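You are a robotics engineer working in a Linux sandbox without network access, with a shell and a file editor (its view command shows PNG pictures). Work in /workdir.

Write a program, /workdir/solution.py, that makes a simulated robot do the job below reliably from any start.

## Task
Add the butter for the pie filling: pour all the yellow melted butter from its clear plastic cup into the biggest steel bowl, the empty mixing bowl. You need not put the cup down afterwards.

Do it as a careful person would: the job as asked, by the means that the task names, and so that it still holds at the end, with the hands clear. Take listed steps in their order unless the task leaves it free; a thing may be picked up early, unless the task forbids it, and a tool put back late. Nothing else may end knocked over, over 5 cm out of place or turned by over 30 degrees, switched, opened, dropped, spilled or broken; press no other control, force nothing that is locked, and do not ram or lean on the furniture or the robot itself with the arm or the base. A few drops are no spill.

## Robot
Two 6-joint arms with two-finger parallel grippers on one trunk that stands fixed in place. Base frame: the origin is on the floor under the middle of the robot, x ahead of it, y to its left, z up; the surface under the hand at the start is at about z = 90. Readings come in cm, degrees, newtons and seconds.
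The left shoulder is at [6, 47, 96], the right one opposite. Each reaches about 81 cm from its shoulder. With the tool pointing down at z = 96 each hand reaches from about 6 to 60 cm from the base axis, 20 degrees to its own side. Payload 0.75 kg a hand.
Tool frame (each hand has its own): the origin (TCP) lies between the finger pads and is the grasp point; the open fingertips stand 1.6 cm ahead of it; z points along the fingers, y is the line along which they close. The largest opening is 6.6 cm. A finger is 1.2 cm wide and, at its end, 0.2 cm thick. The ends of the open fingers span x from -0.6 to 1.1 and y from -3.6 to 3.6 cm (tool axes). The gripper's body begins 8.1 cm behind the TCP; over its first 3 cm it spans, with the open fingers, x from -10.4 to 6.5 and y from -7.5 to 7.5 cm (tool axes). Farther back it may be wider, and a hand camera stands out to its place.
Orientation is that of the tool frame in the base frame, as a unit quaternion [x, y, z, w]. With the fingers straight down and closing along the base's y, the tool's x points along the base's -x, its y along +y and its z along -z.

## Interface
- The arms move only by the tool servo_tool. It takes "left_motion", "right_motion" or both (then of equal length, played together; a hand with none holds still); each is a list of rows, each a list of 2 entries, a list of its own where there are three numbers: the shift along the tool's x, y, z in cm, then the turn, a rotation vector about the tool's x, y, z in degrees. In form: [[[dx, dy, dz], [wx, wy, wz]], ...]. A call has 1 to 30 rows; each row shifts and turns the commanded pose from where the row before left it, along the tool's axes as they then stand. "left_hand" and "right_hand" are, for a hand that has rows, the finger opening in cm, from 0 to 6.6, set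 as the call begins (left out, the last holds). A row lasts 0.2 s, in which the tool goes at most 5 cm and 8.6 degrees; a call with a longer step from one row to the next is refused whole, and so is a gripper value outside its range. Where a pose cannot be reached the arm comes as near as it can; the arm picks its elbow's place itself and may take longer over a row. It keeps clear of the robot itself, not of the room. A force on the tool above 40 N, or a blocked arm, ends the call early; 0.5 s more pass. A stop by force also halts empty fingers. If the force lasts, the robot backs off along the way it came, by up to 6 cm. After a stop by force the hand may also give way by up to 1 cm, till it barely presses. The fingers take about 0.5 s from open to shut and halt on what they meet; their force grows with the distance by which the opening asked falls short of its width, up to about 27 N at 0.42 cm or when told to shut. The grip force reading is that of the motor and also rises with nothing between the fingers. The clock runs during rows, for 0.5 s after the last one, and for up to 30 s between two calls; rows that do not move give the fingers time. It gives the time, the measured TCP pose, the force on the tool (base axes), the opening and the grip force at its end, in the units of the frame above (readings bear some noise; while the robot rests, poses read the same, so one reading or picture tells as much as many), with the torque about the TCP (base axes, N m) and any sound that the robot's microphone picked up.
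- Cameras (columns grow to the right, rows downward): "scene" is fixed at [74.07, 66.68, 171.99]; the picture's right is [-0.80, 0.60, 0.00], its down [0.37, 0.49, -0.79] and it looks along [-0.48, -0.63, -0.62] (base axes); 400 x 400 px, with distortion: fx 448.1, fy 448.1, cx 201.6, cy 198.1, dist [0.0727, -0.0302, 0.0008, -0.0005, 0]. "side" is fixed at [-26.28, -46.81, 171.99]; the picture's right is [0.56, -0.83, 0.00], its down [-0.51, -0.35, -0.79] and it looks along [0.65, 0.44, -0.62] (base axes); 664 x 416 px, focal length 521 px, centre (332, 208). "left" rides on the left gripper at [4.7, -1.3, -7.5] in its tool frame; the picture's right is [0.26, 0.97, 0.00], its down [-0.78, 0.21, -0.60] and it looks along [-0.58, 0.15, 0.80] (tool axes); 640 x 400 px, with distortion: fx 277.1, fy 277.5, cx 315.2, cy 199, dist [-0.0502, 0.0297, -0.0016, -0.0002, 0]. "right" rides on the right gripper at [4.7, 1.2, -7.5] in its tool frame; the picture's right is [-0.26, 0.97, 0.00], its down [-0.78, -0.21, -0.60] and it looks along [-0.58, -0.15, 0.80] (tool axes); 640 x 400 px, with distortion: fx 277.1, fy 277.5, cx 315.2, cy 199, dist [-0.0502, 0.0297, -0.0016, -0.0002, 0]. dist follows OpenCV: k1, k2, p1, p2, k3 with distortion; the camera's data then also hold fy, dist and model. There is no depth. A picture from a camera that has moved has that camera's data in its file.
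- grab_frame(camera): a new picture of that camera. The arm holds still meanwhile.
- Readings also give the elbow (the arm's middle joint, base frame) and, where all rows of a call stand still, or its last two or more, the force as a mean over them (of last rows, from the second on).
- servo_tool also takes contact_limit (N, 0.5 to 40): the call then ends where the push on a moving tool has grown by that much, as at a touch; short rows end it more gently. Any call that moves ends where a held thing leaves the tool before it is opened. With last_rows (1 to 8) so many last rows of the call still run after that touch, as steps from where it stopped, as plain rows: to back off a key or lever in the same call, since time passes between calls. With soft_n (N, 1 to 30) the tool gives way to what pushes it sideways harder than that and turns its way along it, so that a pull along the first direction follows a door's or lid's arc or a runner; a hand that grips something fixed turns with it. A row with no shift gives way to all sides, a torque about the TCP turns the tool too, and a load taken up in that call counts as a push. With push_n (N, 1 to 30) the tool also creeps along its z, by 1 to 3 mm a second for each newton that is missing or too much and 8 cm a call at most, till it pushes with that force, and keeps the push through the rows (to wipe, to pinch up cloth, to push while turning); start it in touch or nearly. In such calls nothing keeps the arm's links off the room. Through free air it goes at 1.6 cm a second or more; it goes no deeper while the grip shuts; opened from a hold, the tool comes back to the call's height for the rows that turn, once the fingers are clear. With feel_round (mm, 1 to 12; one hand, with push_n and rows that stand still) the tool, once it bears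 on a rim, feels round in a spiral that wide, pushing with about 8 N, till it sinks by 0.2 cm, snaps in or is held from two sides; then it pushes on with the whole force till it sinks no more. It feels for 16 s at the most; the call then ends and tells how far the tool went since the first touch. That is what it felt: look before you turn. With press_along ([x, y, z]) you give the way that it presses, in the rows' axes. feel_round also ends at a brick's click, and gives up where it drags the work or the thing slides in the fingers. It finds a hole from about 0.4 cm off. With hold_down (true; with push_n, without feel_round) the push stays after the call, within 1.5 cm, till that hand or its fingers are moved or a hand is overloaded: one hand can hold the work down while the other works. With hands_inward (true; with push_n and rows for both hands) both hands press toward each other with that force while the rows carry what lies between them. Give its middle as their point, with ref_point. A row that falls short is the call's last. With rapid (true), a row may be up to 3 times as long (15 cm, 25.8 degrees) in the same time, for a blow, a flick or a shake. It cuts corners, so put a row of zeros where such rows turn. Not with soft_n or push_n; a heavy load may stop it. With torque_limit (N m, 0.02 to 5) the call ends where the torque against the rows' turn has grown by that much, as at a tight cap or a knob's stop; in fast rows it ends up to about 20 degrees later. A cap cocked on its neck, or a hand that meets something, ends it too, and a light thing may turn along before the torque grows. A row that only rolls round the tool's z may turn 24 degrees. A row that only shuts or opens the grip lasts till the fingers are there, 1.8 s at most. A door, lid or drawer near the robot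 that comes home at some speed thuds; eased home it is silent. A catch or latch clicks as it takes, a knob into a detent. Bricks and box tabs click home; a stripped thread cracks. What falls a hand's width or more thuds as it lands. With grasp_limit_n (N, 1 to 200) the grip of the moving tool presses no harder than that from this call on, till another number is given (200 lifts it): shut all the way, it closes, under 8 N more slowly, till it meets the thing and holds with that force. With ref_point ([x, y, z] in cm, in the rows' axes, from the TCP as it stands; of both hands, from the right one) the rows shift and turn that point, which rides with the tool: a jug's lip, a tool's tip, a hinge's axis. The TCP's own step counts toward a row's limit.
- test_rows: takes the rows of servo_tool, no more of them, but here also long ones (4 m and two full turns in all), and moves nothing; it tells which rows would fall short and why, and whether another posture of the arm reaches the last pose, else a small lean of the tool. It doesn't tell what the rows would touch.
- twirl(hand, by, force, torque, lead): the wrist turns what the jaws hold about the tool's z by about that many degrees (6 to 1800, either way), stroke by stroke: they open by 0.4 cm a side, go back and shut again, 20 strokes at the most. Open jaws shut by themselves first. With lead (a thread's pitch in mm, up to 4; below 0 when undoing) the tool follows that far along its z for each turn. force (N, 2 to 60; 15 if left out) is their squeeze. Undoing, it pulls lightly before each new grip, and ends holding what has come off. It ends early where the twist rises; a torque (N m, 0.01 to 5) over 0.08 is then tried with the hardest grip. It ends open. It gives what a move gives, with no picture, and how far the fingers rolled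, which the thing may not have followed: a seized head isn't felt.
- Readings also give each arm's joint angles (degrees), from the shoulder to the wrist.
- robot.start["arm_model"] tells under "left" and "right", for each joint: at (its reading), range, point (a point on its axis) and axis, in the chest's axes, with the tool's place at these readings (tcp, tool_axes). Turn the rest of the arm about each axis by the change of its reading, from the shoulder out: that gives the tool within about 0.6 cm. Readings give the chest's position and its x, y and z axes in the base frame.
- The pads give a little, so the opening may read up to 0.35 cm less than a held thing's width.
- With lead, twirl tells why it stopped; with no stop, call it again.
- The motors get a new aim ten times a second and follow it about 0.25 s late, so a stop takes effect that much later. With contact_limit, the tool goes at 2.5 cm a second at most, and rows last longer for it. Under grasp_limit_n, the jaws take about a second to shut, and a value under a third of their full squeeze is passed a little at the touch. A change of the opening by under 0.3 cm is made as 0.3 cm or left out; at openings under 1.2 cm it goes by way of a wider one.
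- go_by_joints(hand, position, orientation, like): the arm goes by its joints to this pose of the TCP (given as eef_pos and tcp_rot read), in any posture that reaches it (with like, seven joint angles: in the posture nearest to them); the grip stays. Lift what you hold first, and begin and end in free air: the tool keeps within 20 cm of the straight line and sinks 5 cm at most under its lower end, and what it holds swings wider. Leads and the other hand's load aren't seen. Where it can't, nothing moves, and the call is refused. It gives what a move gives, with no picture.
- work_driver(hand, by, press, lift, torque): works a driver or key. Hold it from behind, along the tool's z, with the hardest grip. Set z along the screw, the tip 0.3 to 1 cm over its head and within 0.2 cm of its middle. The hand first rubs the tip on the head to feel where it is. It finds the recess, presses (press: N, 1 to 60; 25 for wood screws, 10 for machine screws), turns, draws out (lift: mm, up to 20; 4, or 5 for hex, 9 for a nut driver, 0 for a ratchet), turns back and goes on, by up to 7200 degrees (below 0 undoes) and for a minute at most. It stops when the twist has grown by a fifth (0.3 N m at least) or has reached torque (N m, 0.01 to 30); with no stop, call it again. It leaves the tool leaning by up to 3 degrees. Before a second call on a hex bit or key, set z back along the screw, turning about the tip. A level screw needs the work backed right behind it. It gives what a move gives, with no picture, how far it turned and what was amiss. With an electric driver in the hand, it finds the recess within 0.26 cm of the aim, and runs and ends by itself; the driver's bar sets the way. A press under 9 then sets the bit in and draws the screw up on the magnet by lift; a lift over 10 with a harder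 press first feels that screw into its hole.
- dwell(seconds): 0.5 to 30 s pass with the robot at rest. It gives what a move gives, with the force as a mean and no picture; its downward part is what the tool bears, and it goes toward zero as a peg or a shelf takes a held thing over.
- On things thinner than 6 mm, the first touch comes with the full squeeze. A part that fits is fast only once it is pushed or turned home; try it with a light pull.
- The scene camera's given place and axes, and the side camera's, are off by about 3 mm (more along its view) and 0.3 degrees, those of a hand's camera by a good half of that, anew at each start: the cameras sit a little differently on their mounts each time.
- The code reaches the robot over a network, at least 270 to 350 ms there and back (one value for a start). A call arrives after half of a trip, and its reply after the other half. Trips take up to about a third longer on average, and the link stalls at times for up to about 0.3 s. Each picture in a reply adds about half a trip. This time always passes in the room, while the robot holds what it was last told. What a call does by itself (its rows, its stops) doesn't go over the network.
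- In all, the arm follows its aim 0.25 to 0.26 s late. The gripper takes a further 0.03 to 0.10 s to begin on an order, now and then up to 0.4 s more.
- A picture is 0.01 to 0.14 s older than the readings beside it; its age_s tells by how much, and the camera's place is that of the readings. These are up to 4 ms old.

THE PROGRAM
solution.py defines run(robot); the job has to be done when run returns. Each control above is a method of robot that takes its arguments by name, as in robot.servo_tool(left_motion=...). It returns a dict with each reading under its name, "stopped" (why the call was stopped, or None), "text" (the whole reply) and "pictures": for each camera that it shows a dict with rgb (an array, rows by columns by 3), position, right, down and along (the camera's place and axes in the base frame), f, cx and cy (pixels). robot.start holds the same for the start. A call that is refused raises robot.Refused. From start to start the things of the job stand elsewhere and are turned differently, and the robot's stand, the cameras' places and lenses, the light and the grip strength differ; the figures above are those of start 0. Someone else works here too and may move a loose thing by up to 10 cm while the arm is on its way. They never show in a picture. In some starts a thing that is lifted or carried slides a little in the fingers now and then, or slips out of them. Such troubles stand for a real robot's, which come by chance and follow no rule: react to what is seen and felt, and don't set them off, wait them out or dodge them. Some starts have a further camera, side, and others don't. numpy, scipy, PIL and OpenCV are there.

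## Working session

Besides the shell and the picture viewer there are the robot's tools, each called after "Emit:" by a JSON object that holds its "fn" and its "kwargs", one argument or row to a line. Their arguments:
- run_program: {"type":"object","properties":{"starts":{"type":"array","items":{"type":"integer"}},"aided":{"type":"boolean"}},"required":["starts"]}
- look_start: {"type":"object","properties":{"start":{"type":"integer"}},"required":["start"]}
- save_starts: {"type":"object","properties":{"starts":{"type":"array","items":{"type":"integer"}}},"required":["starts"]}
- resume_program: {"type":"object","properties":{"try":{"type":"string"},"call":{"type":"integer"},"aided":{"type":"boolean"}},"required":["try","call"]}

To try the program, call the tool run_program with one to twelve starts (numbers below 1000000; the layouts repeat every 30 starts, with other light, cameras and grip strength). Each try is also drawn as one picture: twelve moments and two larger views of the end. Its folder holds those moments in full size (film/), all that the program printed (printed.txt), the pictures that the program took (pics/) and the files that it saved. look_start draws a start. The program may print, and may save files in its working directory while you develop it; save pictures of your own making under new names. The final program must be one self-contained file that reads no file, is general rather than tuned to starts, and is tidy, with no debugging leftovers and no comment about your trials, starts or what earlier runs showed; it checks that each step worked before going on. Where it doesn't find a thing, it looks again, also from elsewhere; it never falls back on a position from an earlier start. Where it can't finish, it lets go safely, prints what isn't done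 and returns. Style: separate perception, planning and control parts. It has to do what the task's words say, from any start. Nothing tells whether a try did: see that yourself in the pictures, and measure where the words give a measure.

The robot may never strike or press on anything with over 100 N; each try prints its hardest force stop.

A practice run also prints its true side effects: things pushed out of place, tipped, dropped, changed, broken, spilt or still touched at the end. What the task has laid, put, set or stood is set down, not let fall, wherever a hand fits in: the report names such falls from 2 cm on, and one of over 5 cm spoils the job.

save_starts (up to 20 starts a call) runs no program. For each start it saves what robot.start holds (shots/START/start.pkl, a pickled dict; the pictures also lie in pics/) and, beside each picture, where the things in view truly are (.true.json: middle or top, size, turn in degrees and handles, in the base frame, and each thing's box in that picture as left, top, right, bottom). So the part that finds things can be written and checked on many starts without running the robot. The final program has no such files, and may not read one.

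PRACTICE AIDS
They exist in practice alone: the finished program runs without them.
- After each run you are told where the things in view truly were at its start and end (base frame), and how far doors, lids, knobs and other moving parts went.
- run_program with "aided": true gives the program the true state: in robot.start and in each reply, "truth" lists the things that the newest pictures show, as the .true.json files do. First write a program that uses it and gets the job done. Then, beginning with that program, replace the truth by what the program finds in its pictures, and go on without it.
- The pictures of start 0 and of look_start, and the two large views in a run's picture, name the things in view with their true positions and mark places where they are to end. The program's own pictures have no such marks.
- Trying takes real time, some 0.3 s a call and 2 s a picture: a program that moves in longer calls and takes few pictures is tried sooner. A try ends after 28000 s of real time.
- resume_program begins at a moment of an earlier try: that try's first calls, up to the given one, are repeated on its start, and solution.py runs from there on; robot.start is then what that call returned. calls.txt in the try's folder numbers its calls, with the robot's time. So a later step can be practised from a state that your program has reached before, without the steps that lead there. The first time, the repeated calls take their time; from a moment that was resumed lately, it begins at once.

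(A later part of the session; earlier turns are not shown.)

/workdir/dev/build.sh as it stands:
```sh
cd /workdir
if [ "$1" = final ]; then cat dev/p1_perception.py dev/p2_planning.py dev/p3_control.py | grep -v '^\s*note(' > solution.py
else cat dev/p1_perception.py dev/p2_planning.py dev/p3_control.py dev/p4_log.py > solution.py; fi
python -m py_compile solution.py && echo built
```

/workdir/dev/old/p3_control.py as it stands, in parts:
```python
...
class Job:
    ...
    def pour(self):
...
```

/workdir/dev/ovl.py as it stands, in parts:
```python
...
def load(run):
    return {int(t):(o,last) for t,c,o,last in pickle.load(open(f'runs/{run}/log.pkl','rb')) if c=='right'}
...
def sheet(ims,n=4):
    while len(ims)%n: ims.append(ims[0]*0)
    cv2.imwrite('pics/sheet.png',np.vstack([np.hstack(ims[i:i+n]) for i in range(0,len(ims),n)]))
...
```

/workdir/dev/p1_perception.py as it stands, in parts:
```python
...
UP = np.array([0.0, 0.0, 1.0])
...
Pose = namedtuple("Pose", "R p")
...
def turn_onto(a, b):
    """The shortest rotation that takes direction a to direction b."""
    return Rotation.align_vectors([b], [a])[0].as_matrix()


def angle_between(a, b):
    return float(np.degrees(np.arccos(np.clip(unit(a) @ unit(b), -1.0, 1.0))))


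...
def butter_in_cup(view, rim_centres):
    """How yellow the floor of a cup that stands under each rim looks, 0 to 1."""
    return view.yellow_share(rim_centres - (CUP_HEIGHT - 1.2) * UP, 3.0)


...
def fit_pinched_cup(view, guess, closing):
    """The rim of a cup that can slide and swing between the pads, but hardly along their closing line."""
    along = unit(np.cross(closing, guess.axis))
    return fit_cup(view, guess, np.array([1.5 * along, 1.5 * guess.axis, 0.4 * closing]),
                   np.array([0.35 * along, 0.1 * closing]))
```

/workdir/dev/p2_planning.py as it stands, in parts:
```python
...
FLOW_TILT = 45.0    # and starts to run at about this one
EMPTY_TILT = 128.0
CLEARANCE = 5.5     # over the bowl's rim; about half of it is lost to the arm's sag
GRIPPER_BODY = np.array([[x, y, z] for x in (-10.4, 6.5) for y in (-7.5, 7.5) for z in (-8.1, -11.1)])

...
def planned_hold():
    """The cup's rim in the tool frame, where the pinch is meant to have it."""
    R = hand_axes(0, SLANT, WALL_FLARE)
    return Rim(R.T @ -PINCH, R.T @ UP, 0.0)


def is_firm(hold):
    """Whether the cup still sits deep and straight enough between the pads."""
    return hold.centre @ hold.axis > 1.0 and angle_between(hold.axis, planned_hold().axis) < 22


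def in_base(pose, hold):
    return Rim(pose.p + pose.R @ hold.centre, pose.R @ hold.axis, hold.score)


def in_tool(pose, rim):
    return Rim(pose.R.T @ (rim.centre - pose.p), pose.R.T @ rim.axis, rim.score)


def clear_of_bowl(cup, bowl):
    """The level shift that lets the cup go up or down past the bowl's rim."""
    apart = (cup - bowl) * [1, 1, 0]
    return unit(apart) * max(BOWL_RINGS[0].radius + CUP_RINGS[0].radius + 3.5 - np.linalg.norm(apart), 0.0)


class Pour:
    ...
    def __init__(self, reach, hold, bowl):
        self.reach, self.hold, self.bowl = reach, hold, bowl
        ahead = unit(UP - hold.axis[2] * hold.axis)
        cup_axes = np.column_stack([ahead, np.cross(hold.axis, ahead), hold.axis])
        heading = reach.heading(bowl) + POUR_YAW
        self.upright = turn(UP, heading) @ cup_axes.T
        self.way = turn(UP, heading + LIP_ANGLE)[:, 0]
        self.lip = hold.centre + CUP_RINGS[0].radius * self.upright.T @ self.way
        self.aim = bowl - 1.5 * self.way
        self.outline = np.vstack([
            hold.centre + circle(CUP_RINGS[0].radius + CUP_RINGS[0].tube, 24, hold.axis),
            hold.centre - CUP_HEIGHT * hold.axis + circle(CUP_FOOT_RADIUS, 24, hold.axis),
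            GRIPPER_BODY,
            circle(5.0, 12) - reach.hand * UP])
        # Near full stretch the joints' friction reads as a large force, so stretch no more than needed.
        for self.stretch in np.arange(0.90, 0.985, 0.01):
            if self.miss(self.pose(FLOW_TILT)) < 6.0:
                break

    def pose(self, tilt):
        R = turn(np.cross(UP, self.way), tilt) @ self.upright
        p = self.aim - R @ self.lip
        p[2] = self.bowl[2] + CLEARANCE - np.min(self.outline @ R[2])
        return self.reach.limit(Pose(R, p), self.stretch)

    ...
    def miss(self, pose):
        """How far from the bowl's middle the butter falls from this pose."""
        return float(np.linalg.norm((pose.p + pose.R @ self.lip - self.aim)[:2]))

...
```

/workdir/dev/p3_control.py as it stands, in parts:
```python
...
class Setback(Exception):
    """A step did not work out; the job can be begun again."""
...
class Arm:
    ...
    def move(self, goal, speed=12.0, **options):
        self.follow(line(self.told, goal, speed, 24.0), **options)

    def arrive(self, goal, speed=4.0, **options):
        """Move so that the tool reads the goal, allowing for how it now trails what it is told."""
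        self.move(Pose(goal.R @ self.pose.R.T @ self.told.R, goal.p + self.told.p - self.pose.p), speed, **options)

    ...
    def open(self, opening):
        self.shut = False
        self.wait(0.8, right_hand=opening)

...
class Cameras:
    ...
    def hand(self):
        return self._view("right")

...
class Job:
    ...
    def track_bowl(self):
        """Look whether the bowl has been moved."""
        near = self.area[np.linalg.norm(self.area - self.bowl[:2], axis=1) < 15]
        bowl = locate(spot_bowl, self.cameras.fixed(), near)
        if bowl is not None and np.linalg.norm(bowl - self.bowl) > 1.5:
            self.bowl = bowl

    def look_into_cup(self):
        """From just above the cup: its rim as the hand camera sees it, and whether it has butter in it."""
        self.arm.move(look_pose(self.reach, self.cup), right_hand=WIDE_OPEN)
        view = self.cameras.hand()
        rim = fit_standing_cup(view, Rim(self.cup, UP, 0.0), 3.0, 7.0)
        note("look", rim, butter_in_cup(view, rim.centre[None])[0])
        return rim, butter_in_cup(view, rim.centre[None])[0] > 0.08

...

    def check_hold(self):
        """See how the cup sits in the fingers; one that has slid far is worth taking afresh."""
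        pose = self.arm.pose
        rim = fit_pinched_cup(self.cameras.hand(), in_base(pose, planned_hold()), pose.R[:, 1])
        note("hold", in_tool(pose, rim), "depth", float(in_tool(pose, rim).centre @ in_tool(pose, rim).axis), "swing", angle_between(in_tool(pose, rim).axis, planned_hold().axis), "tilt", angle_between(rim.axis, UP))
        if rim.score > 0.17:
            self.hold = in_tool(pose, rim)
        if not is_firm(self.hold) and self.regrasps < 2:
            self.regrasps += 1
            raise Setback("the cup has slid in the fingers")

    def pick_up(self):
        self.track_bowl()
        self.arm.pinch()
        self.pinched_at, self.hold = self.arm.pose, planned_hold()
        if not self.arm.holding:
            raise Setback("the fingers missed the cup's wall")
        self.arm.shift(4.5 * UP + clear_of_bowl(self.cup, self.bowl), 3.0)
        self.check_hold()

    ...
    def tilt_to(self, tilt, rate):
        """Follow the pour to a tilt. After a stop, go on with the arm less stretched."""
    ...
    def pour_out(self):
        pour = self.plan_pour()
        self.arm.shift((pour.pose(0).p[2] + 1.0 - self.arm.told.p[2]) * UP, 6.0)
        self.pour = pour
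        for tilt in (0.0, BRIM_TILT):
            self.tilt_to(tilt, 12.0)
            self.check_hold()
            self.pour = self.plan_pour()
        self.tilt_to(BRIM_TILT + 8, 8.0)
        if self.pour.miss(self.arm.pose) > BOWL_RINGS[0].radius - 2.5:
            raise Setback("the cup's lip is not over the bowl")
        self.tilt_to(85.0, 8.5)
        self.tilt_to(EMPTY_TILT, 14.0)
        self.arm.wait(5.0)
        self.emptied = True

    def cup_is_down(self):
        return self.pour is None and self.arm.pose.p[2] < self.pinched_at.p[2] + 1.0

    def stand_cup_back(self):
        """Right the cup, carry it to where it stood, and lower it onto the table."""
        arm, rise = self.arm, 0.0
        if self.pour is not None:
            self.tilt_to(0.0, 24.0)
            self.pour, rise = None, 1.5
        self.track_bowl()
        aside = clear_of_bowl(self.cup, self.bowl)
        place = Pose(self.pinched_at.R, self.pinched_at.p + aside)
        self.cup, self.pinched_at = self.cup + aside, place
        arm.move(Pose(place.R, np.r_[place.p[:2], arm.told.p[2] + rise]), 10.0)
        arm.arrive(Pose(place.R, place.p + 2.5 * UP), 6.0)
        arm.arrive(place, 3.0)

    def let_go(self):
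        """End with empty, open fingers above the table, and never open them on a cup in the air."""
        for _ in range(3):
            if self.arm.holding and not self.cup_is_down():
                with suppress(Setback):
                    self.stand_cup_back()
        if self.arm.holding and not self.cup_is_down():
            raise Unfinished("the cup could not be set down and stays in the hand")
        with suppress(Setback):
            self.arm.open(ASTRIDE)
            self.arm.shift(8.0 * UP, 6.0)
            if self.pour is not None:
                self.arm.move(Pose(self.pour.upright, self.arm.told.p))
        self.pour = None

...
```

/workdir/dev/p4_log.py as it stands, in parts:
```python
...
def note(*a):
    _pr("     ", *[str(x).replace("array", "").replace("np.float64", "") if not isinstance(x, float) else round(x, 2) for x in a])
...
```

View /workdir/runs/006_start11/film.png

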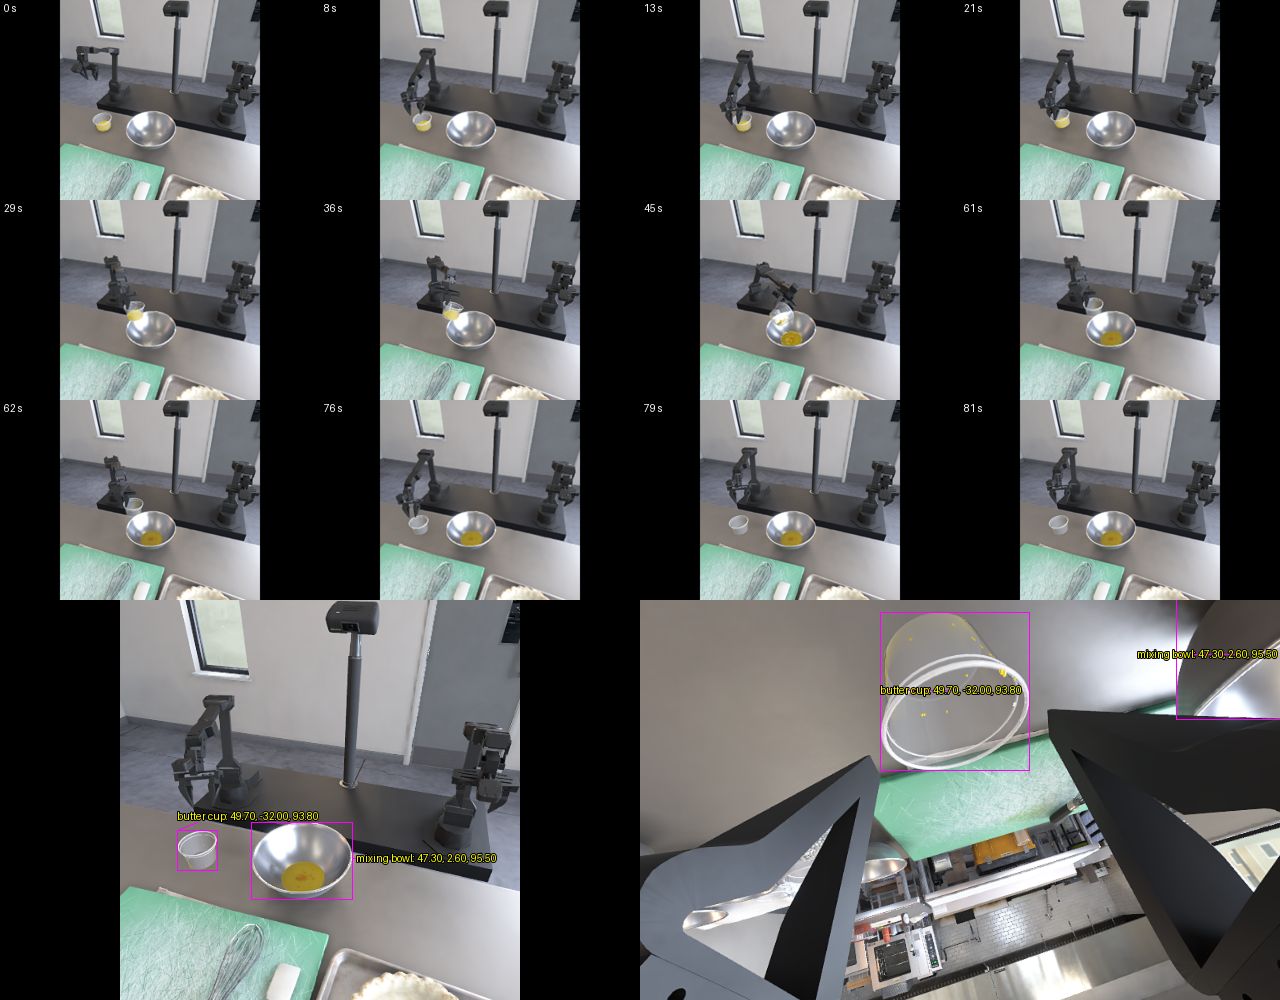

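```bash
cd /workdir && cat > dev/resid.py <<'EOF'
import sys,pickle,numpy as np,cv2
ims=[]
for run in sys.argv[1:]:
    L=[x for x in pickle.load(open(f'runs/{run}/log.pkl','rb')) if x[1]=='right']
    for x in (L[0],L[-1]):
        im=x[2]['pictures']['right']['rgb'][0:190,220:420,::-1]
        im=cv2.resize(im,None,fx=1.6,fy=1.6,interpolation=cv2.INTER_CUBIC); cv2.putText(im,run[4:],(5,295),0,.6,(0,0,255),2); ims.append(im)
n=4
while len(ims)%n: ims.append(ims[0]*0)
cv2.imwrite('pics/sheet.png',np.vstack([np.hstack(ims[i:i+n]) for i in range(0,len(ims),n)]))
EOF
python dev/resid.py 006_start{7,8,9,10,11,12}
```

```text
(no output)
```

View /workdir/pics/sheet.png

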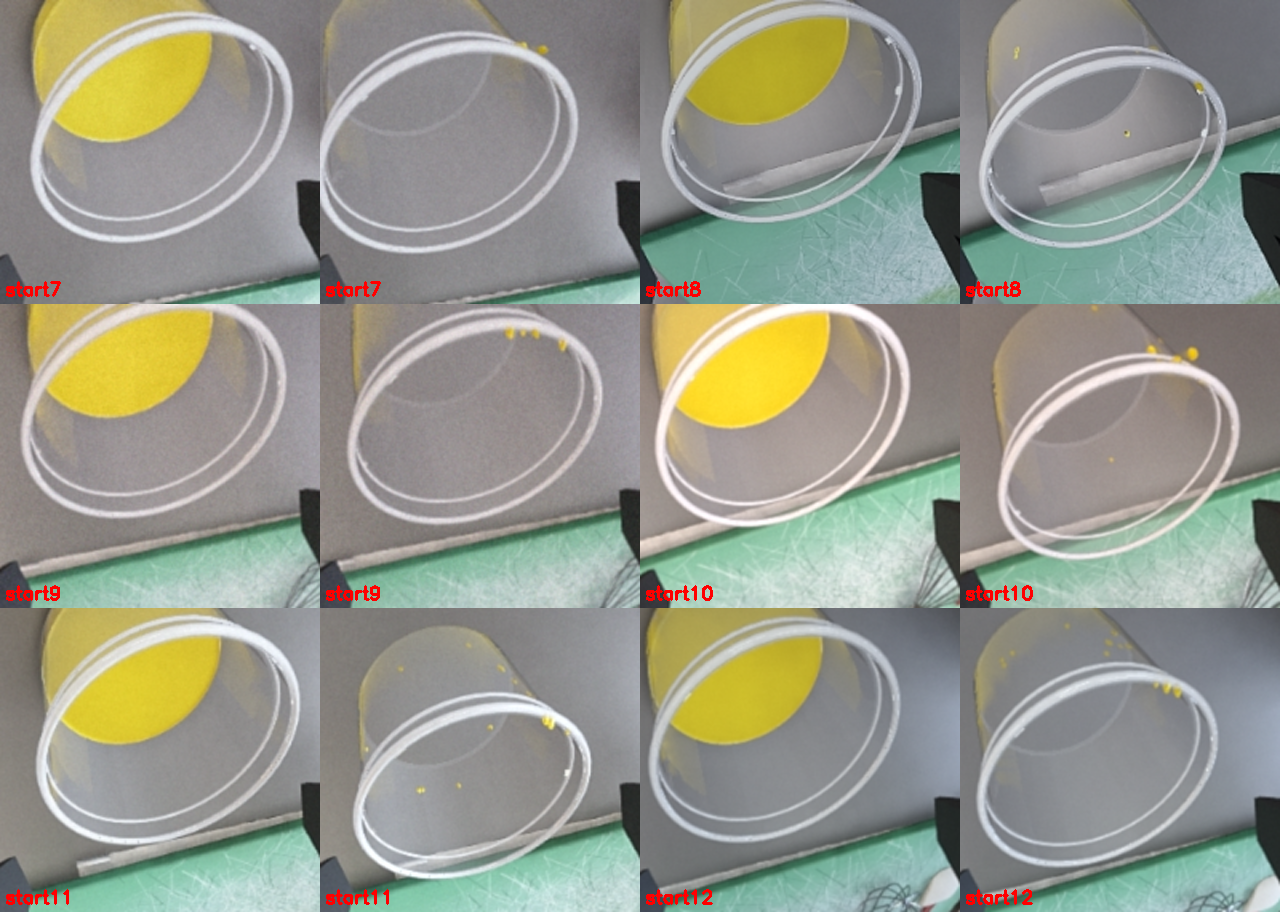

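```bash
cd /workdir && python - <<'EOF'
s=open('dev/p2_planning.py').read()
s=s.replace('''CLEARANCE = 5.5     # over the bowl's rim; about half of it is lost to the arm's sag
''','''CLEARANCES = (6.0, 4.0)     # over the bowl's rim, upright and pouring; the arm may sag by 3 cm
''')
s=s.replace('''        p[2] = self.bowl[2] + CLEARANCE - np.min(self.outline @ R[2])
''','''        p[2] = self.bowl[2] + np.interp(tilt, (0, FLOW_TILT), CLEARANCES) - np.min(self.outline @ R[2])
''')
s=s.replace('''        for self.stretch in np.arange(0.90, 0.985, 0.01):
            if self.miss(self.pose(FLOW_TILT)) < 6.0:
                break
''','''        self.stretch = 0.91
        while self.stretch < 0.975 and self.miss(self.pose(FLOW_TILT)) > 5.5:
            self.stretch += 0.01
''')
s=s.replace('''def clear_of_bowl(''','''def standing_pose(pinched_at, hold):
    """The pose that stands the cup, as it is now held, where and how it stood when it was pinched."""
    stood = in_base(pinched_at, planned_hold())
    R = turn_onto(pinched_at.R @ hold.axis, stood.axis) @ pinched_at.R
    return Pose(R, stood.centre - R @ hold.centre)


def clear_of_bowl(''')
open('dev/p2_planning.py','w').write(s)
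s=open('dev/p3_control.py').read()
a=s.index("    def check_hold(self):"); b=s.index("    def pick_up(self):")
s=s[:a]+'''    def see_hold(self):
        pose = self.arm.pose
        rim = fit_pinched_cup(self.cameras.hand(), in_base(pose, planned_hold()), pose.R[:, 1])
        note("hold", in_tool(pose, rim), "depth", float(in_tool(pose, rim).centre @ in_tool(pose, rim).axis), "swing", angle_between(in_tool(pose, rim).axis, planned_hold().axis), "tilt", angle_between(rim.axis, UP))
        if rim.score > 0.17:
            self.hold = in_tool(pose, rim)

    def check_hold(self):
        """A cup that has slid far in the fingers is worth setting down and taking afresh."""
        self.see_hold()
        if not is_firm(self.hold) and self.regrasps < 2:
            self.regrasps += 1
            raise Setback("the cup has slid in the fingers")

'''+s[b:]
a=s.index("    def cup_is_down(self):"); b=s.index("    def let_go(self):")
s=s[:a]+'''    def cup_is_down(self):
        return self.pour is None and self.arm.pose.p[2] < standing_pose(self.pinched_at, self.hold).p[2] + 0.6

    def stand_cup_back(self):
        """Right the cup, carry it to where it stood, and lower it onto the table."""
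        arm, rise = self.arm, 0.0
        if self.pour is not None:
            self.tilt_to(0.0, 24.0)
            self.pour, rise = None, 1.0
        self.track_bowl()
        aside = clear_of_bowl(self.cup, self.bowl)
        self.cup, self.pinched_at = self.cup + aside, Pose(self.pinched_at.R, self.pinched_at.p + aside)
        place = standing_pose(self.pinched_at, self.hold)
        arm.move(Pose(place.R, np.r_[place.p[:2], arm.told.p[2] + rise]), 10.0)
        self.see_hold()
        place = standing_pose(self.pinched_at, self.hold)
        for height, speed in ((2.5, 6.0), (-0.7, 3.0)):
            arm.arrive(Pose(place.R, place.p + height * UP), speed)
        note("down", arm.pose.p - place.p)

'''+s[b:]
s=s.replace("butter_in_cup(view, rim.centre[None])[0] > 0.08","butter_in_cup(view, rim.centre[None])[0] > 0.15")
s=s.replace("(pour.pose(0).p[2] + 1.0 - self.arm.told.p[2])","(pour.pose(0).p[2] + 0.5 - self.arm.told.p[2])")
open('dev/p3_control.py','w').write(s)
EOF
sh dev/build.sh
cat > dev/brief.sh <<'EOF'
for r in "$@"; do echo == $r; grep -E "hold|look|near|plan|tilt|down|stopped|bowl \[" /workdir/runs/$r/trace.txt | grep -v spot | sed -E 's/Rim\(centre=//; s/score=(0\.[0-9]{2})[0-9]*/s\1/; s/hold \(.*\]\), s/hold s/; s/(look|near) \(.*\]\), s/\1 s/; s/^ +//' | cut -c1-150 | tr '\n' '|' | fold -w 230; echo; done
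EOF
```

```text
built
```

Emit:
{"fn": "run_program", "kwargs": {
  "starts": [13,14,15,16,17,18,19,30,31,32,33,34],
  "aided": true
}}

```text
start 13: the program ran to its end; ended at 89 s after 50 calls; force stops 0; side effects: none; picture: runs/007_start13/film.png
truly, at the start (base frame, cm): butter cup middle [45.2, -22.1, 93.8], turned 111.0 degrees; mixing bowl middle [38.8, 4.4, 95.5], turned -163.0 degrees
truly, at the end (base frame, cm): butter cup middle [45.8, -21.6, 93.8], turned 100.0 degrees; mixing bowl middle [38.8, 4.4, 95.5], turned -163.0 degrees; non-slip mat middle [78.6, -21.5, 90.1], turned -89.0 degrees
Done: the butter is in the mixing bowl, and the empty cup is back on the table.

start 14: the program ran to its end; ended at 86 s after 44 calls; force stops 0; side effects: none; picture: runs/007_start14/film.png
truly, at the start (base frame, cm): butter cup middle [34.9, -37.2, 93.8], turned 46.0 degrees; mixing bowl middle [38.9, 6.2, 95.5], turned -112.0 degrees
truly, at the end (base frame, cm): butter cup middle [34.5, -37.1, 93.8], turned 35.0 degrees; mixing bowl middle [38.9, 6.2, 95.5], turned -112.0 degrees
Done: the butter is in the mixing bowl, and the empty cup is back on the table.

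start 15: the program ran to its end; ended at 81 s after 44 calls; force stops 0; side effects: none; picture: runs/007_start15/film.png
truly, at the start (base frame, cm): butter cup middle [51.1, -24.2, 93.8], turned -163.0 degrees; mixing bowl middle [48.0, 0.0, 95.5], turned -90.0 degrees
truly, at the end (base frame, cm): butter cup middle [51.7, -24.4, 93.8], turned 174.0 degrees; mixing bowl middle [48.0, 0.0, 95.5], turned -90.0 degrees; non-slip mat middle [83.6, -26.5, 90.1], turned -89.0 degrees
Done: the butter is in the mixing bowl, and the empty cup is back on the table.

start 16: the program ran to its end; ended at 137 s after 72 calls; force stops 0; side effects: none; picture: runs/007_start16/film.png
truly, at the start (base frame, cm): butter cup middle [45.6, -31.8, 93.8], turned -170.0 degrees; mixing bowl middle [38.8, -1.1, 95.5], turned -6.0 degrees
truly, at the end (base frame, cm): butter cup middle [46.8, -32.0, 93.8], turned 139.0 degrees; mixing bowl middle [38.8, -1.1, 95.5], turned -6.0 degrees; sugar cup middle [74.0, -60.2, 93.8], turned -90.0 degrees; non-slip mat middle [78.6, -21.5, 90.1], turned -89.0 degrees
Beginning again: the cup has slid in the fingers.
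Done: the butter is in the mixing bowl, and the empty cup is back on the table.

start 17: the program ran to its end; ended at 82 s after 44 calls; force stops 0; side effects: none; picture: runs/007_start17/film.png
truly, at the start (base frame, cm): butter cup middle [38.8, -30.8, 93.8], turned -109.0 degrees; mixing bowl middle [40.4, -0.6, 95.5], turned -94.0 degrees
truly, at the end (base frame, cm): butter cup middle [38.7, -30.8, 93.8], turned -141.0 degrees; mixing bowl middle [40.4, -0.6, 95.5], turned -94.0 degrees
Done: the butter is in the mixing bowl, and the empty cup is back on the table.

start 18: the program ran to its end; ended at 61 s after 42 calls; force stops 1, the hardest at 40 N; side effects: none; picture: runs/007_start18/film.png
truly, at the start (base frame, cm): butter cup middle [46.9, -27.6, 93.8], turned 161.0 degrees; mixing bowl middle [41.4, 4.7, 95.5], turned 87.0 degrees
truly, at the end (base frame, cm): butter cup middle [47.9, -26.2, 94.7], turned 156.0 degrees; mixing bowl middle [41.4, 4.7, 95.5], turned 87.0 degrees; non-slip mat middle [78.6, -21.5, 90.1], turned -89.0 degrees; cutting board middle [83.3, -18.6, 90.8], turned -88.0 degrees; sugar cup middle [74.0, -60.2, 93.8], turned -90.0 degrees
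Beginning again: the cup has slid in the fingers.
Not done: the cup could not be set down and stays in the hand.

start 19: the program ran to its end; ended at 192 s after 107 calls; force stops 0; side effects: something was spilt; picture: runs/007_start19/film.png
truly, at the start (base frame, cm): butter cup middle [45.1, -29.1, 93.8], turned 98.0 degrees; mixing bowl middle [40.8, 11.2, 95.5], turned 80.0 degrees
truly, at the end (base frame, cm): butter cup middle [49.9, -28.0, 93.8], turned 69.0 degrees; mixing bowl middle [40.8, 11.2, 95.5], turned 80.0 degrees; sugar cup middle [74.0, -55.2, 93.8], turned -90.0 degrees; non-slip mat middle [78.6, -16.5, 90.1], turned -89.0 degrees
Beginning again: the cup has slid in the fingers.
Beginning again: the cup has slid in the fingers.
Beginning again: the cup slipped out of the fingers.
Done: the butter is in the mixing bowl, and the empty cup is back on the table.

start 30: the program ran to its end; ended at 87 s after 44 calls; force stops 0; side effects: none; picture: runs/007_start30/film.png
truly, at the start (base frame, cm): butter cup middle [38.8, -38.5, 93.8], turned -102.0 degrees; mixing bowl middle [40.8, 8.9, 95.5], turned 179.0 degrees
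truly, at the end (base frame, cm): butter cup middle [39.1, -38.9, 93.8], turned -123.0 degrees; mixing bowl middle [40.8, 8.9, 95.5], turned 179.0 degrees
Done: the butter is in the mixing bowl, and the empty cup is back on the table.

start 31: the program ran to its end; ended at 82 s after 44 calls; force stops 0; side effects: none; picture: runs/007_start31/film.png
truly, at the start (base frame, cm): butter cup middle [39.9, -29.6, 93.8], turned 175.0 degrees; mixing bowl middle [38.1, 4.9, 95.5], turned 76.0 degrees
truly, at the end (base frame, cm): butter cup middle [40.4, -29.2, 93.8], turned 165.0 degrees; mixing bowl middle [38.1, 4.9, 95.5], turned 77.0 degrees
Done: the butter is in the mixing bowl, and the empty cup is back on the table.

start 32: the program ran to its end; ended at 81 s after 44 calls; force stops 0; side effects: none; picture: runs/007_start32/film.png
truly, at the start (base frame, cm): butter cup middle [40.6, -17.0, 93.8], turned 65.0 degrees; mixing bowl middle [38.0, 8.8, 95.5], turned 4.0 degrees
truly, at the end (base frame, cm): butter cup middle [40.9, -16.7, 93.8], turned 52.0 degrees; mixing bowl middle [38.0, 8.8, 95.5], turned 4.0 degrees
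Done: the butter is in the mixing bowl, and the empty cup is back on the table.

start 33: the program ran to its end; ended at 79 s after 44 calls; force stops 0; side effects: none; picture: runs/007_start33/film.png
truly, at the start (base frame, cm): butter cup middle [42.3, -25.1, 93.8], turned 164.0 degrees; mixing bowl middle [39.4, 1.4, 95.5], turned -177.0 degrees
truly, at the end (base frame, cm): butter cup middle [42.2, -24.7, 93.8], turned 168.0 degrees; mixing bowl middle [39.4, 1.4, 95.5], turned -177.0 degrees
Done: the butter is in the mixing bowl, and the empty cup is back on the table.

start 34: the program ran to its end; ended at 116 s after 72 calls; force stops 0; side effects: none; picture: runs/007_start34/film.png
truly, at the start (base frame, cm): butter cup middle [33.1, -18.4, 93.8], turned 162.0 degrees; mixing bowl middle [38.9, 6.6, 95.5], turned 100.0 degrees
truly, at the end (base frame, cm): butter cup middle [32.7, -18.2, 93.8], turned 135.0 degrees; mixing bowl middle [38.9, 6.6, 95.5], turned 100.0 degrees
Beginning again: the cup has slid in the fingers.
Done: the butter is in the mixing bowl, and the empty cup is back on the table.
```

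```bash
cd /workdir && cat > dev/show.sh <<'EOF'
grep -vE "spot|^[0-9]+ (scene|side) $" /workdir/runs/$1/trace.txt | sed -E 's/Rim\(centre=//; s/score=(0\.[0-9]{2})[0-9]*/s\1/; s/ mixi .*//; s/^ +/   /' | cut -c1-190
EOF
sh dev/show.sh 007_start18; echo; sh dev/show.sh 007_start19
```

```text
1 scene butt [46.9, -27.6, 93.8] y161.0 t0
3 servo 9 t 4.1 [41.07, -31.1, 107.95] w 6.61 0.2 F [2.2, -0.8, 7.7]  
4 right 
   look ([ 46.99, -27.53,  97.12]), axis=([ 0.03, -0.01,  1.  ]), s0.69) 0.5555556
5 servo 9 t 7.6 [46.65, -33.43, 99.45] w 6.61 0.1 F [-2.2, -0.3, 1.9]  
6 right 
   near ([ 47.15, -27.69,  97.27]), axis=([ 0.  , -0.02,  1.  ]), s0.48) [-0.08 -0.05 -0.04]
7 servo 6 t 10.5 [48.66, -32.83, 95.58] w 3.99 0.0 F [-9.9, -3.1, 0.9]  
8 servo 3 t 11.9 [49.51, -32.2, 94.92] w 3.99 0.1 F [-11.0, -3.4, 1.8]  
11 servo 4 t 14.8 [49.56, -32.12, 94.98] w 2.01 0.1 F [-6.5, -2.1, 0.2]  
12 servo 8 t 17.4 [49.58, -32.09, 94.99] w 0.8 32.8 F [-6.8, -2.9, 0.5]  
13 servo 8 t 19.9 [49.62, -32.07, 98.07] w 0.27 32.9 F [-0.6, -0.8, -10.0]  
14 right butt [48.4, -26.6, 94.1] y149.0 t2
   hold ([-1.74,  5.12, -1.4 ]), axis=([-0.6 ,  0.21, -0.77]), s0.21) depth 3.18 swing 4.72 tilt 5.02
   plan 0.91 0.0
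17 servo 10 t 24.6 [49.93, -31.95, 109.69] w 0.27 32.6 F [-0.4, 0.0, -11.5]  
18 servo 15 t 28.4 [46.88, -5.26, 110.28] w 0.27 33.1 F [-14.0, -18.0, -12.4]  
   tilt -0.13 miss 5.24 gap 5.18
19 right butt [45.5, 0.4, 106.8] y153.0 t6
   hold ([-1.02,  5.15, -1.35]), axis=([-0.55,  0.11, -0.83]), s0.19) depth 2.23 swing 2.32 tilt 5.73
20 scene butt [45.5, 0.5, 106.8] y153.0 t6
   plan 0.91 0.0
22 servo 15 t 34.1 [49.81, -3.64, 113.48] w 0.27 32.4 F [2.3, 2.6, 5.2]  
   tilt 30.1 miss 2.85 gap 4.48
23 right butt [50.0, 1.0, 108.6] y159.0 t31
   hold ([1.02, 5.2 , 0.62]), axis=([-0.73,  0.09, -0.68]), s0.19) depth -0.68 swing 12.49 tilt 21.16
24 servo 7 t 37.2 [45.78, -7.13, 109.6] w 0.27 33.3 F [7.3, 7.7, -1.1]  
   tilt -0.72 miss 8.04 gap 3.42
25 scene butt [43.7, -2.3, 105.4] y159.0 t2
27 servo 13 t 41.6 [49.56, -32.42, 111.94] w 0.27 32.5 F [13.9, 4.3, 5.4]  
28 right butt [49.2, -26.9, 107.8] y149.0 t13
   hold ([-0.4 ,  5.1 ,  0.76]), axis=([-0.69,  0.16, -0.71]), s0.22) depth 0.57 swing 9.08 tilt 4.2
29 servo 11 t 45.5 [47.64, -32.79, 100.41] w 0.27 33.3 F [1.5, -0.2, 5.8]  
30 servo 8 t 48.0 [48.77, -32.87, 97.9] w 0.3 32.6 F [1.3, -4.2, 18.1]  
   down [ 0.68 -0.14  1.29]
31 scene butt [48.0, -26.8, 94.6] y149.0 t12
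32 side butt [48.0, -26.9, 94.6] y149.0 t12
33 servo 3 t 50.4 [48.78, -32.97, 97.83] w 0.3 32.9 F [3.5, -5.2, 15.0]  
34 right butt [48.0, -26.9, 94.6] y148.0 t12
   hold ([ 0.05,  5.19, -0.02]), axis=([-0.74,  0.18, -0.65]), s0.23) depth 0.9 swing 13.58 tilt 1.57
35 servo 3 t 52.6 [48.74, -32.48, 98.02] w 0.3 32.3 F [1.7, -1.8, 12.7]  
36 servo 5 t 54.5 [49.46, -32.47, 97.72] w 0.34 32.8 F [-3.1, -7.7, 22.3]  
   down [ 0.46 -0.01  1.44]
37 scene butt [48.0, -26.6, 94.5] y154.0 t10
38 side butt [48.0, -26.6, 94.5] y153.0 t10
39 servo 3 t 56.9 [49.72, -32.5, 97.63] w 0.38 33.2 F [-4.0, -5.5, 19.4]  
40 right butt [48.1, -26.6, 94.5] y155.0 t11
   hold ([-0.5 ,  5.21, -0.36]), axis=([-0.9 ,  0.08, -0.44]), s0.20) depth 1.03 swing 29.03 tilt 12.31
41 servo 3 t 59.3 [49.27, -32.46, 97.86] w 0.46 33.4 F [0.5, -1.1, 25.7]  
42 servo 5 t 61.1 [49.3, -32.35, 97.96] w 0.46 33.1 F [-1.9, -1.1, -2.7] stopped in row 5 (right hand): the force on the tool passed its limit at 40 N (the readings are from after the stop);

1 scene butt [45.1, -29.1, 93.8] y98.0 t0
3 servo 9 t 4.3 [37.88, -33.12, 107.48] w 6.61 0.0 F [4.4, 1.6, 6.0]  
4 right 
   look ([ 45.14, -29.35,  97.12]), axis=([-0.06,  0.1 ,  0.99]), s0.90) 0.66362846
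5 servo 9 t 8.0 [43.99, -34.12, 99.76] w 6.61 0.1 F [-2.2, -1.0, 4.8]  
6 right 
   near ([ 44.69, -28.92,  96.6 ]), axis=([-0.04,  0.07,  1.  ]), s0.50) [-0.03 -0.31 -0.03]
7 servo 6 t 11.1 [46.11, -33.56, 95.48] w 4.0 0.0 F [-11.4, -2.5, 1.0]  
8 servo 3 t 12.6 [46.97, -33.3, 94.76] w 4.0 0.1 F [-10.3, -4.4, 1.0]  
11 servo 4 t 15.8 [47.09, -33.24, 94.83] w 2.0 0.1 F [-5.4, -2.6, 2.2]  
12 servo 8 t 18.5 [47.17, -33.22, 94.83] w 0.84 32.6 F [-3.4, -1.0, 3.3]  
13 servo 8 t 21.0 [47.15, -33.13, 97.67] w 0.84 33.3 F [1.7, 0.3, -10.8]  
14 right butt [45.0, -29.5, 97.0] y99.0 t3
   hold ([-1.  ,  4.98, -2.35]), axis=([-0.55,  0.23, -0.8 ]), s0.22) depth 3.56 swing 5.11 tilt 9.8
15 scene butt [45.1, -29.5, 97.0] y99.0 t3
16 side butt [45.1, -29.5, 97.1] y99.0 t3
   plan 0.91 2.73
17 servo 10 t 26.2 [47.44, -32.96, 109.59] w 0.84 32.9 F [2.7, -0.1, -8.7]  
18 servo 20 t 31.1 [42.7, -2.74, 110.1] w 0.26 32.9 F [-12.2, -18.0, -10.4]  
   tilt 0.21 miss 11.07 gap 5.42
19 right butt [41.4, 1.7, 109.7] y90.0 t23
   hold ([-0.23,  4.97, -1.1 ]), axis=([-0.14,  0.09, -0.99]), s0.21) depth 1.57 swing 27.0 tilt 26.84
20 servo 3 t 33.7 [42.7, -2.7, 110.14] w 0.26 33.6 F [-9.5, -13.8, -8.9]  
   tilt 0.18 miss 11.05 gap 5.48
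23 servo 16 t 39.1 [46.23, -33.1, 110.16] w 0.2 32.9 F [-1.1, 0.1, -9.3]  
24 right butt [44.9, -28.5, 108.1] y85.0 t4
   hold ([ 0.17,  5.  , -1.1 ]), axis=([-0.12,  0.06, -0.99]), s0.23) depth 1.36 swing 28.06 tilt 3.23
25 servo 11 t 43.2 [46.16, -33.87, 99.05] w 0.2 32.9 F [9.1, 3.5, 3.7]  
26 servo 7 t 45.5 [46.37, -33.55, 95.94] w 0.2 32.7 F [2.5, -0.7, 9.1]  
   down [ 0.03 -0.15  0.29]
27 servo 4 t 47.3 [46.34, -33.45, 95.7] w 4.0 0.2 F [-3.9, -2.0, 2.5]  
28 servo 7 t 49.7 [46.23, -33.45, 102.0] w 4.0 0.0 F [1.0, 0.5, -7.2]  
29 scene butt [45.2, -28.5, 93.8] y83.0 t0
31 servo 6 t 53.3 [37.71, -32.84, 107.02] w 6.61 0.1 F [12.0, 3.5, 5.6]  
32 right 
   look ([ 45.31, -28.66,  97.06]), axis=([-0.07,  0.09,  0.99]), s0.91) 0.7777778
33 servo 9 t 57.0 [43.95, -33.66, 100.23] w 6.61 0.0 F [-1.3, 0.9, 5.7]  
34 right 
   near ([ 44.66, -28.35,  96.6 ]), axis=([-0.05,  0.09,  0.99]), s0.50) [-0.21 -0.27  0.06]
35 servo 7 t 60.2 [45.97, -33.1, 95.29] w 4.0 0.0 F [-10.8, -5.4, 0.8]  
36 servo 3 t 61.7 [46.96, -32.46, 94.9] w 4.0 0.0 F [-11.2, -4.8, 1.1]  
39 servo 4 t 64.8 [47.03, -32.36, 94.95] w 2.0 0.1 F [-7.8, -3.7, 1.0]  
40 servo 8 t 67.5 [47.11, -32.31, 95.03] w 0.7 33.6 F [-4.1, -1.4, 5.3]  
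41 servo 8 t 70.0 [47.06, -32.32, 97.87] w 0.35 32.2 F [2.6, -0.3, -9.0]  
42 right butt [46.3, -27.7, 94.6] y58.0 t3
   hold ([-0.1 ,  5.14,  0.47]), axis=([-0.45,  0.06, -0.89]), s0.24) depth -0.09 swing 9.54 tilt 8.18
43 servo 4 t 72.8 [47.12, -32.31, 98.16] w 4.03 0.2 F [4.3, 0.9, -8.7]  
44 servo 7 t 75.1 [47.34, -32.12, 105.86] w 4.03 0.0 F [1.9, 1.0, -9.1]  
45 scene butt [46.5, -27.7, 93.8] y58.0 t0
47 servo 4 t 78.4 [39.12, -31.95, 107.29] w 6.61 0.0 F [12.5, 4.5, 3.2]  
48 right 
   look ([ 46.39, -27.9 ,  97.2 ]), axis=([-0.05,  0.1 ,  0.99]), s0.91) 0.7434353
49 servo 9 t 82.1 [44.98, -32.85, 100.34] w 6.61 0.1 F [-1.4, 1.3, 6.5]  
50 right 
   near ([ 45.98, -27.55,  96.63]), axis=([-0.05,  0.08,  1.  ]), s0.52) [-0.06 -0.33 -0.13]
51 servo 7 t 85.3 [47.28, -32.26, 95.27] w 4.0 0.1 F [-11.0, -4.3, 0.4]  
52 servo 3 t 86.8 [48.32, -31.75, 94.83] w 4.0 0.0 F [-11.6, -6.1, 0.4]  
55 servo 4 t 90.1 [48.39, -31.69, 94.92] w 2.0 0.1 F [-8.2, -4.0, 0.6]  
56 servo 8 t 92.8 [48.42, -31.58, 94.96] w 0.7 33.1 F [-7.9, -1.4, 1.7]  
57 servo 8 t 95.4 [48.56, -31.66, 97.77] w 0.7 32.8 F [2.0, -0.4, -10.2]  
58 right butt [46.7, -27.8, 97.1] y55.0 t5
   hold ([ 0.09,  4.75, -2.48]), axis=([-0.51,  0.07, -0.86]), s0.27) depth 2.42 swing 5.62 tilt 3.83
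60 side butt [46.7, -27.8, 97.2] y55.0 t5
   plan 0.93 5.05
61 servo 11 t 101.5 [48.96, -31.37, 110.71] w 0.0 25.8 F [-4.7, -1.6, -2.6] stopped in row 11 (right hand): the held thing left the tool; the commanded pose is now the measured one ['heard: 
62 servo 4 t 103.4 [48.96, -31.37, 110.73] w 4.0 0.0 F [-3.7, -1.2, -3.0]  
63 servo 7 t 105.7 [48.69, -31.38, 118.88] w 4.0 0.2 F [-13.1, -4.5, -11.5]  
64 scene butt [49.9, -28.4, 93.8] y80.0 t0
66 servo 6 t 109.4 [42.78, -32.15, 107.21] w 6.61 0.1 F [13.1, 3.1, 4.2]  
67 right 
   look ([ 49.87, -28.55,  97.15]), axis=([-0.05,  0.11,  0.99]), s0.88) 0.75580513
68 servo 9 t 113.1 [48.35, -33.29, 100.54] w 6.61 0.0 F [-1.3, 0.5, 5.9]  
69 right 
   near ([ 49.03, -28.22,  96.81]), axis=([-0.05,  0.11,  0.99]), s0.41) [-0.49 -0.37  0.14]
70 servo 7 t 116.5 [50.31, -32.98, 95.58] w 4.0 0.0 F [-11.4, -4.5, 1.4]  
71 servo 3 t 118.0 [51.09, -32.44, 95.23] w 4.0 0.1 F [-12.3, -4.2, 0.7]  
74 servo 4 t 121.2 [51.18, -32.36, 95.33] w 2.0 0.1 F [-8.6, -3.1, 1.5]  
75 servo 8 t 123.9 [51.18, -32.28, 95.34] w 0.67 33.0 F [-10.4, -2.3, 0.2]  
76 servo 8 t 126.4 [51.13, -32.31, 97.97] w 0.67 33.1 F [1.8, 0.8, -10.4]  
77 right butt [49.6, -28.3, 96.8] y82.0 t3
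   hold ([-0.39,  4.74, -1.55]), axis=([-0.52,  0.07, -0.85]), s0.28) depth 1.85 swing 5.3 tilt 3.89
78 scene butt [49.7, -28.3, 96.8] y82.0 t3
   plan 0.91 5.37
80 servo 12 t 131.9 [51.44, -32.13, 111.48] w 0.67 33.3 F [0.6, -0.5, -9.1]  
81 servo 19 t 136.6 [40.84, -5.47, 112.14] w 0.67 33.0 F [-11.2, -16.1, -11.6]  
   tilt 0.73 miss 15.14 gap 5.77
82 right butt [37.7, -2.1, 111.1] y102.0 t6
   hold ([-0.24,  4.65, -1.59]), axis=([-0.55,  0.1 , -0.83]), s0.23) depth 1.91 swing 2.97 tilt 2.71
   plan 0.91 4.75
85 servo 14 t 142.6 [45.58, -0.5, 114.17] w 0.67 32.5 F [-3.1, -7.3, -1.2]  
   tilt 30.34 miss 8.3 gap 4.73
86 right butt [43.8, 2.5, 111.2] y99.0 t25
   hold ([-0.1 ,  4.79, -1.67]), axis=([-0.54,  0.1 , -0.83]), s0.26) depth 1.93 swing 2.88 tilt 30.57
87 scene butt [43.8, 2.6, 111.2] y99.0 t25
   plan 0.91 4.88
89 servo 5 t 146.8 [46.27, 0.9, 114.23] w 0.67 33.1 F [-6.8, -14.9, -4.6]  
   tilt 38.34 miss 6.6 gap 4.18
90 servo 28 t 153.2 [43.84, 7.62, 117.41] w 0.41 32.8 F [2.7, 3.8, 5.9]  
   tilt 85.14 miss 0.07 gap 4.12
91 servo 16 t 157.4 [36.69, 8.92, 123.4] w 0.41 33.6 F [-3.5, -5.0, 3.2]  
   tilt 128.05 miss 0.42 gap 3.98
92 servo 25 t 163.3 [36.68, 8.82, 123.38] w 0.41 33.1 F [-5.8, -10.9, 2.2]  
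93 servo 27 t 169.7 [41.73, -4.19, 110.22] w 0.41 33.0 F [5.2, 7.2, -3.9]  
   tilt -0.37 miss 13.7 gap 3.78
94 scene butt [39.5, -0.2, 109.3] y89.0 t8
96 servo 15 t 174.7 [51.14, -31.72, 112.26] w 0.38 33.1 F [11.5, 5.5, 3.3]  
97 right butt [50.4, -27.1, 110.9] y71.0 t9
   hold ([-0.56,  4.94, -1.57]), axis=([-0.39,  0.04, -0.92]), s0.28) depth 1.85 swing 13.02 tilt 10.17
98 servo 12 t 179.0 [50.15, -32.73, 99.78] w 0.38 32.9 F [-0.4, -1.1, 3.5]  
99 servo 9 t 181.7 [50.51, -32.28, 95.63] w 0.38 33.4 F [-0.1, -0.5, 11.8]  
   down [ 0.21  0.15 -0.03]
100 servo 4 t 183.6 [50.51, -32.35, 94.94] w 3.97 0.1 F [-1.7, -1.8, 3.4]  
101 servo 7 t 185.9 [50.26, -32.45, 100.88] w 3.97 0.0 F [-0.5, 1.3, -8.6]  
102 servo 5 t 187.9 [42.5, -31.15, 107.07] w 6.58 0.1 F [12.3, 4.4, 5.7]  
103 right butt [49.9, -28.0, 93.8] y69.0 t0
   look ([ 49.9 , -28.08,  97.2 ]), axis=([-0.05,  0.09,  0.99]), s0.90) 0.0
   bowl [1.0, 1.0]
```

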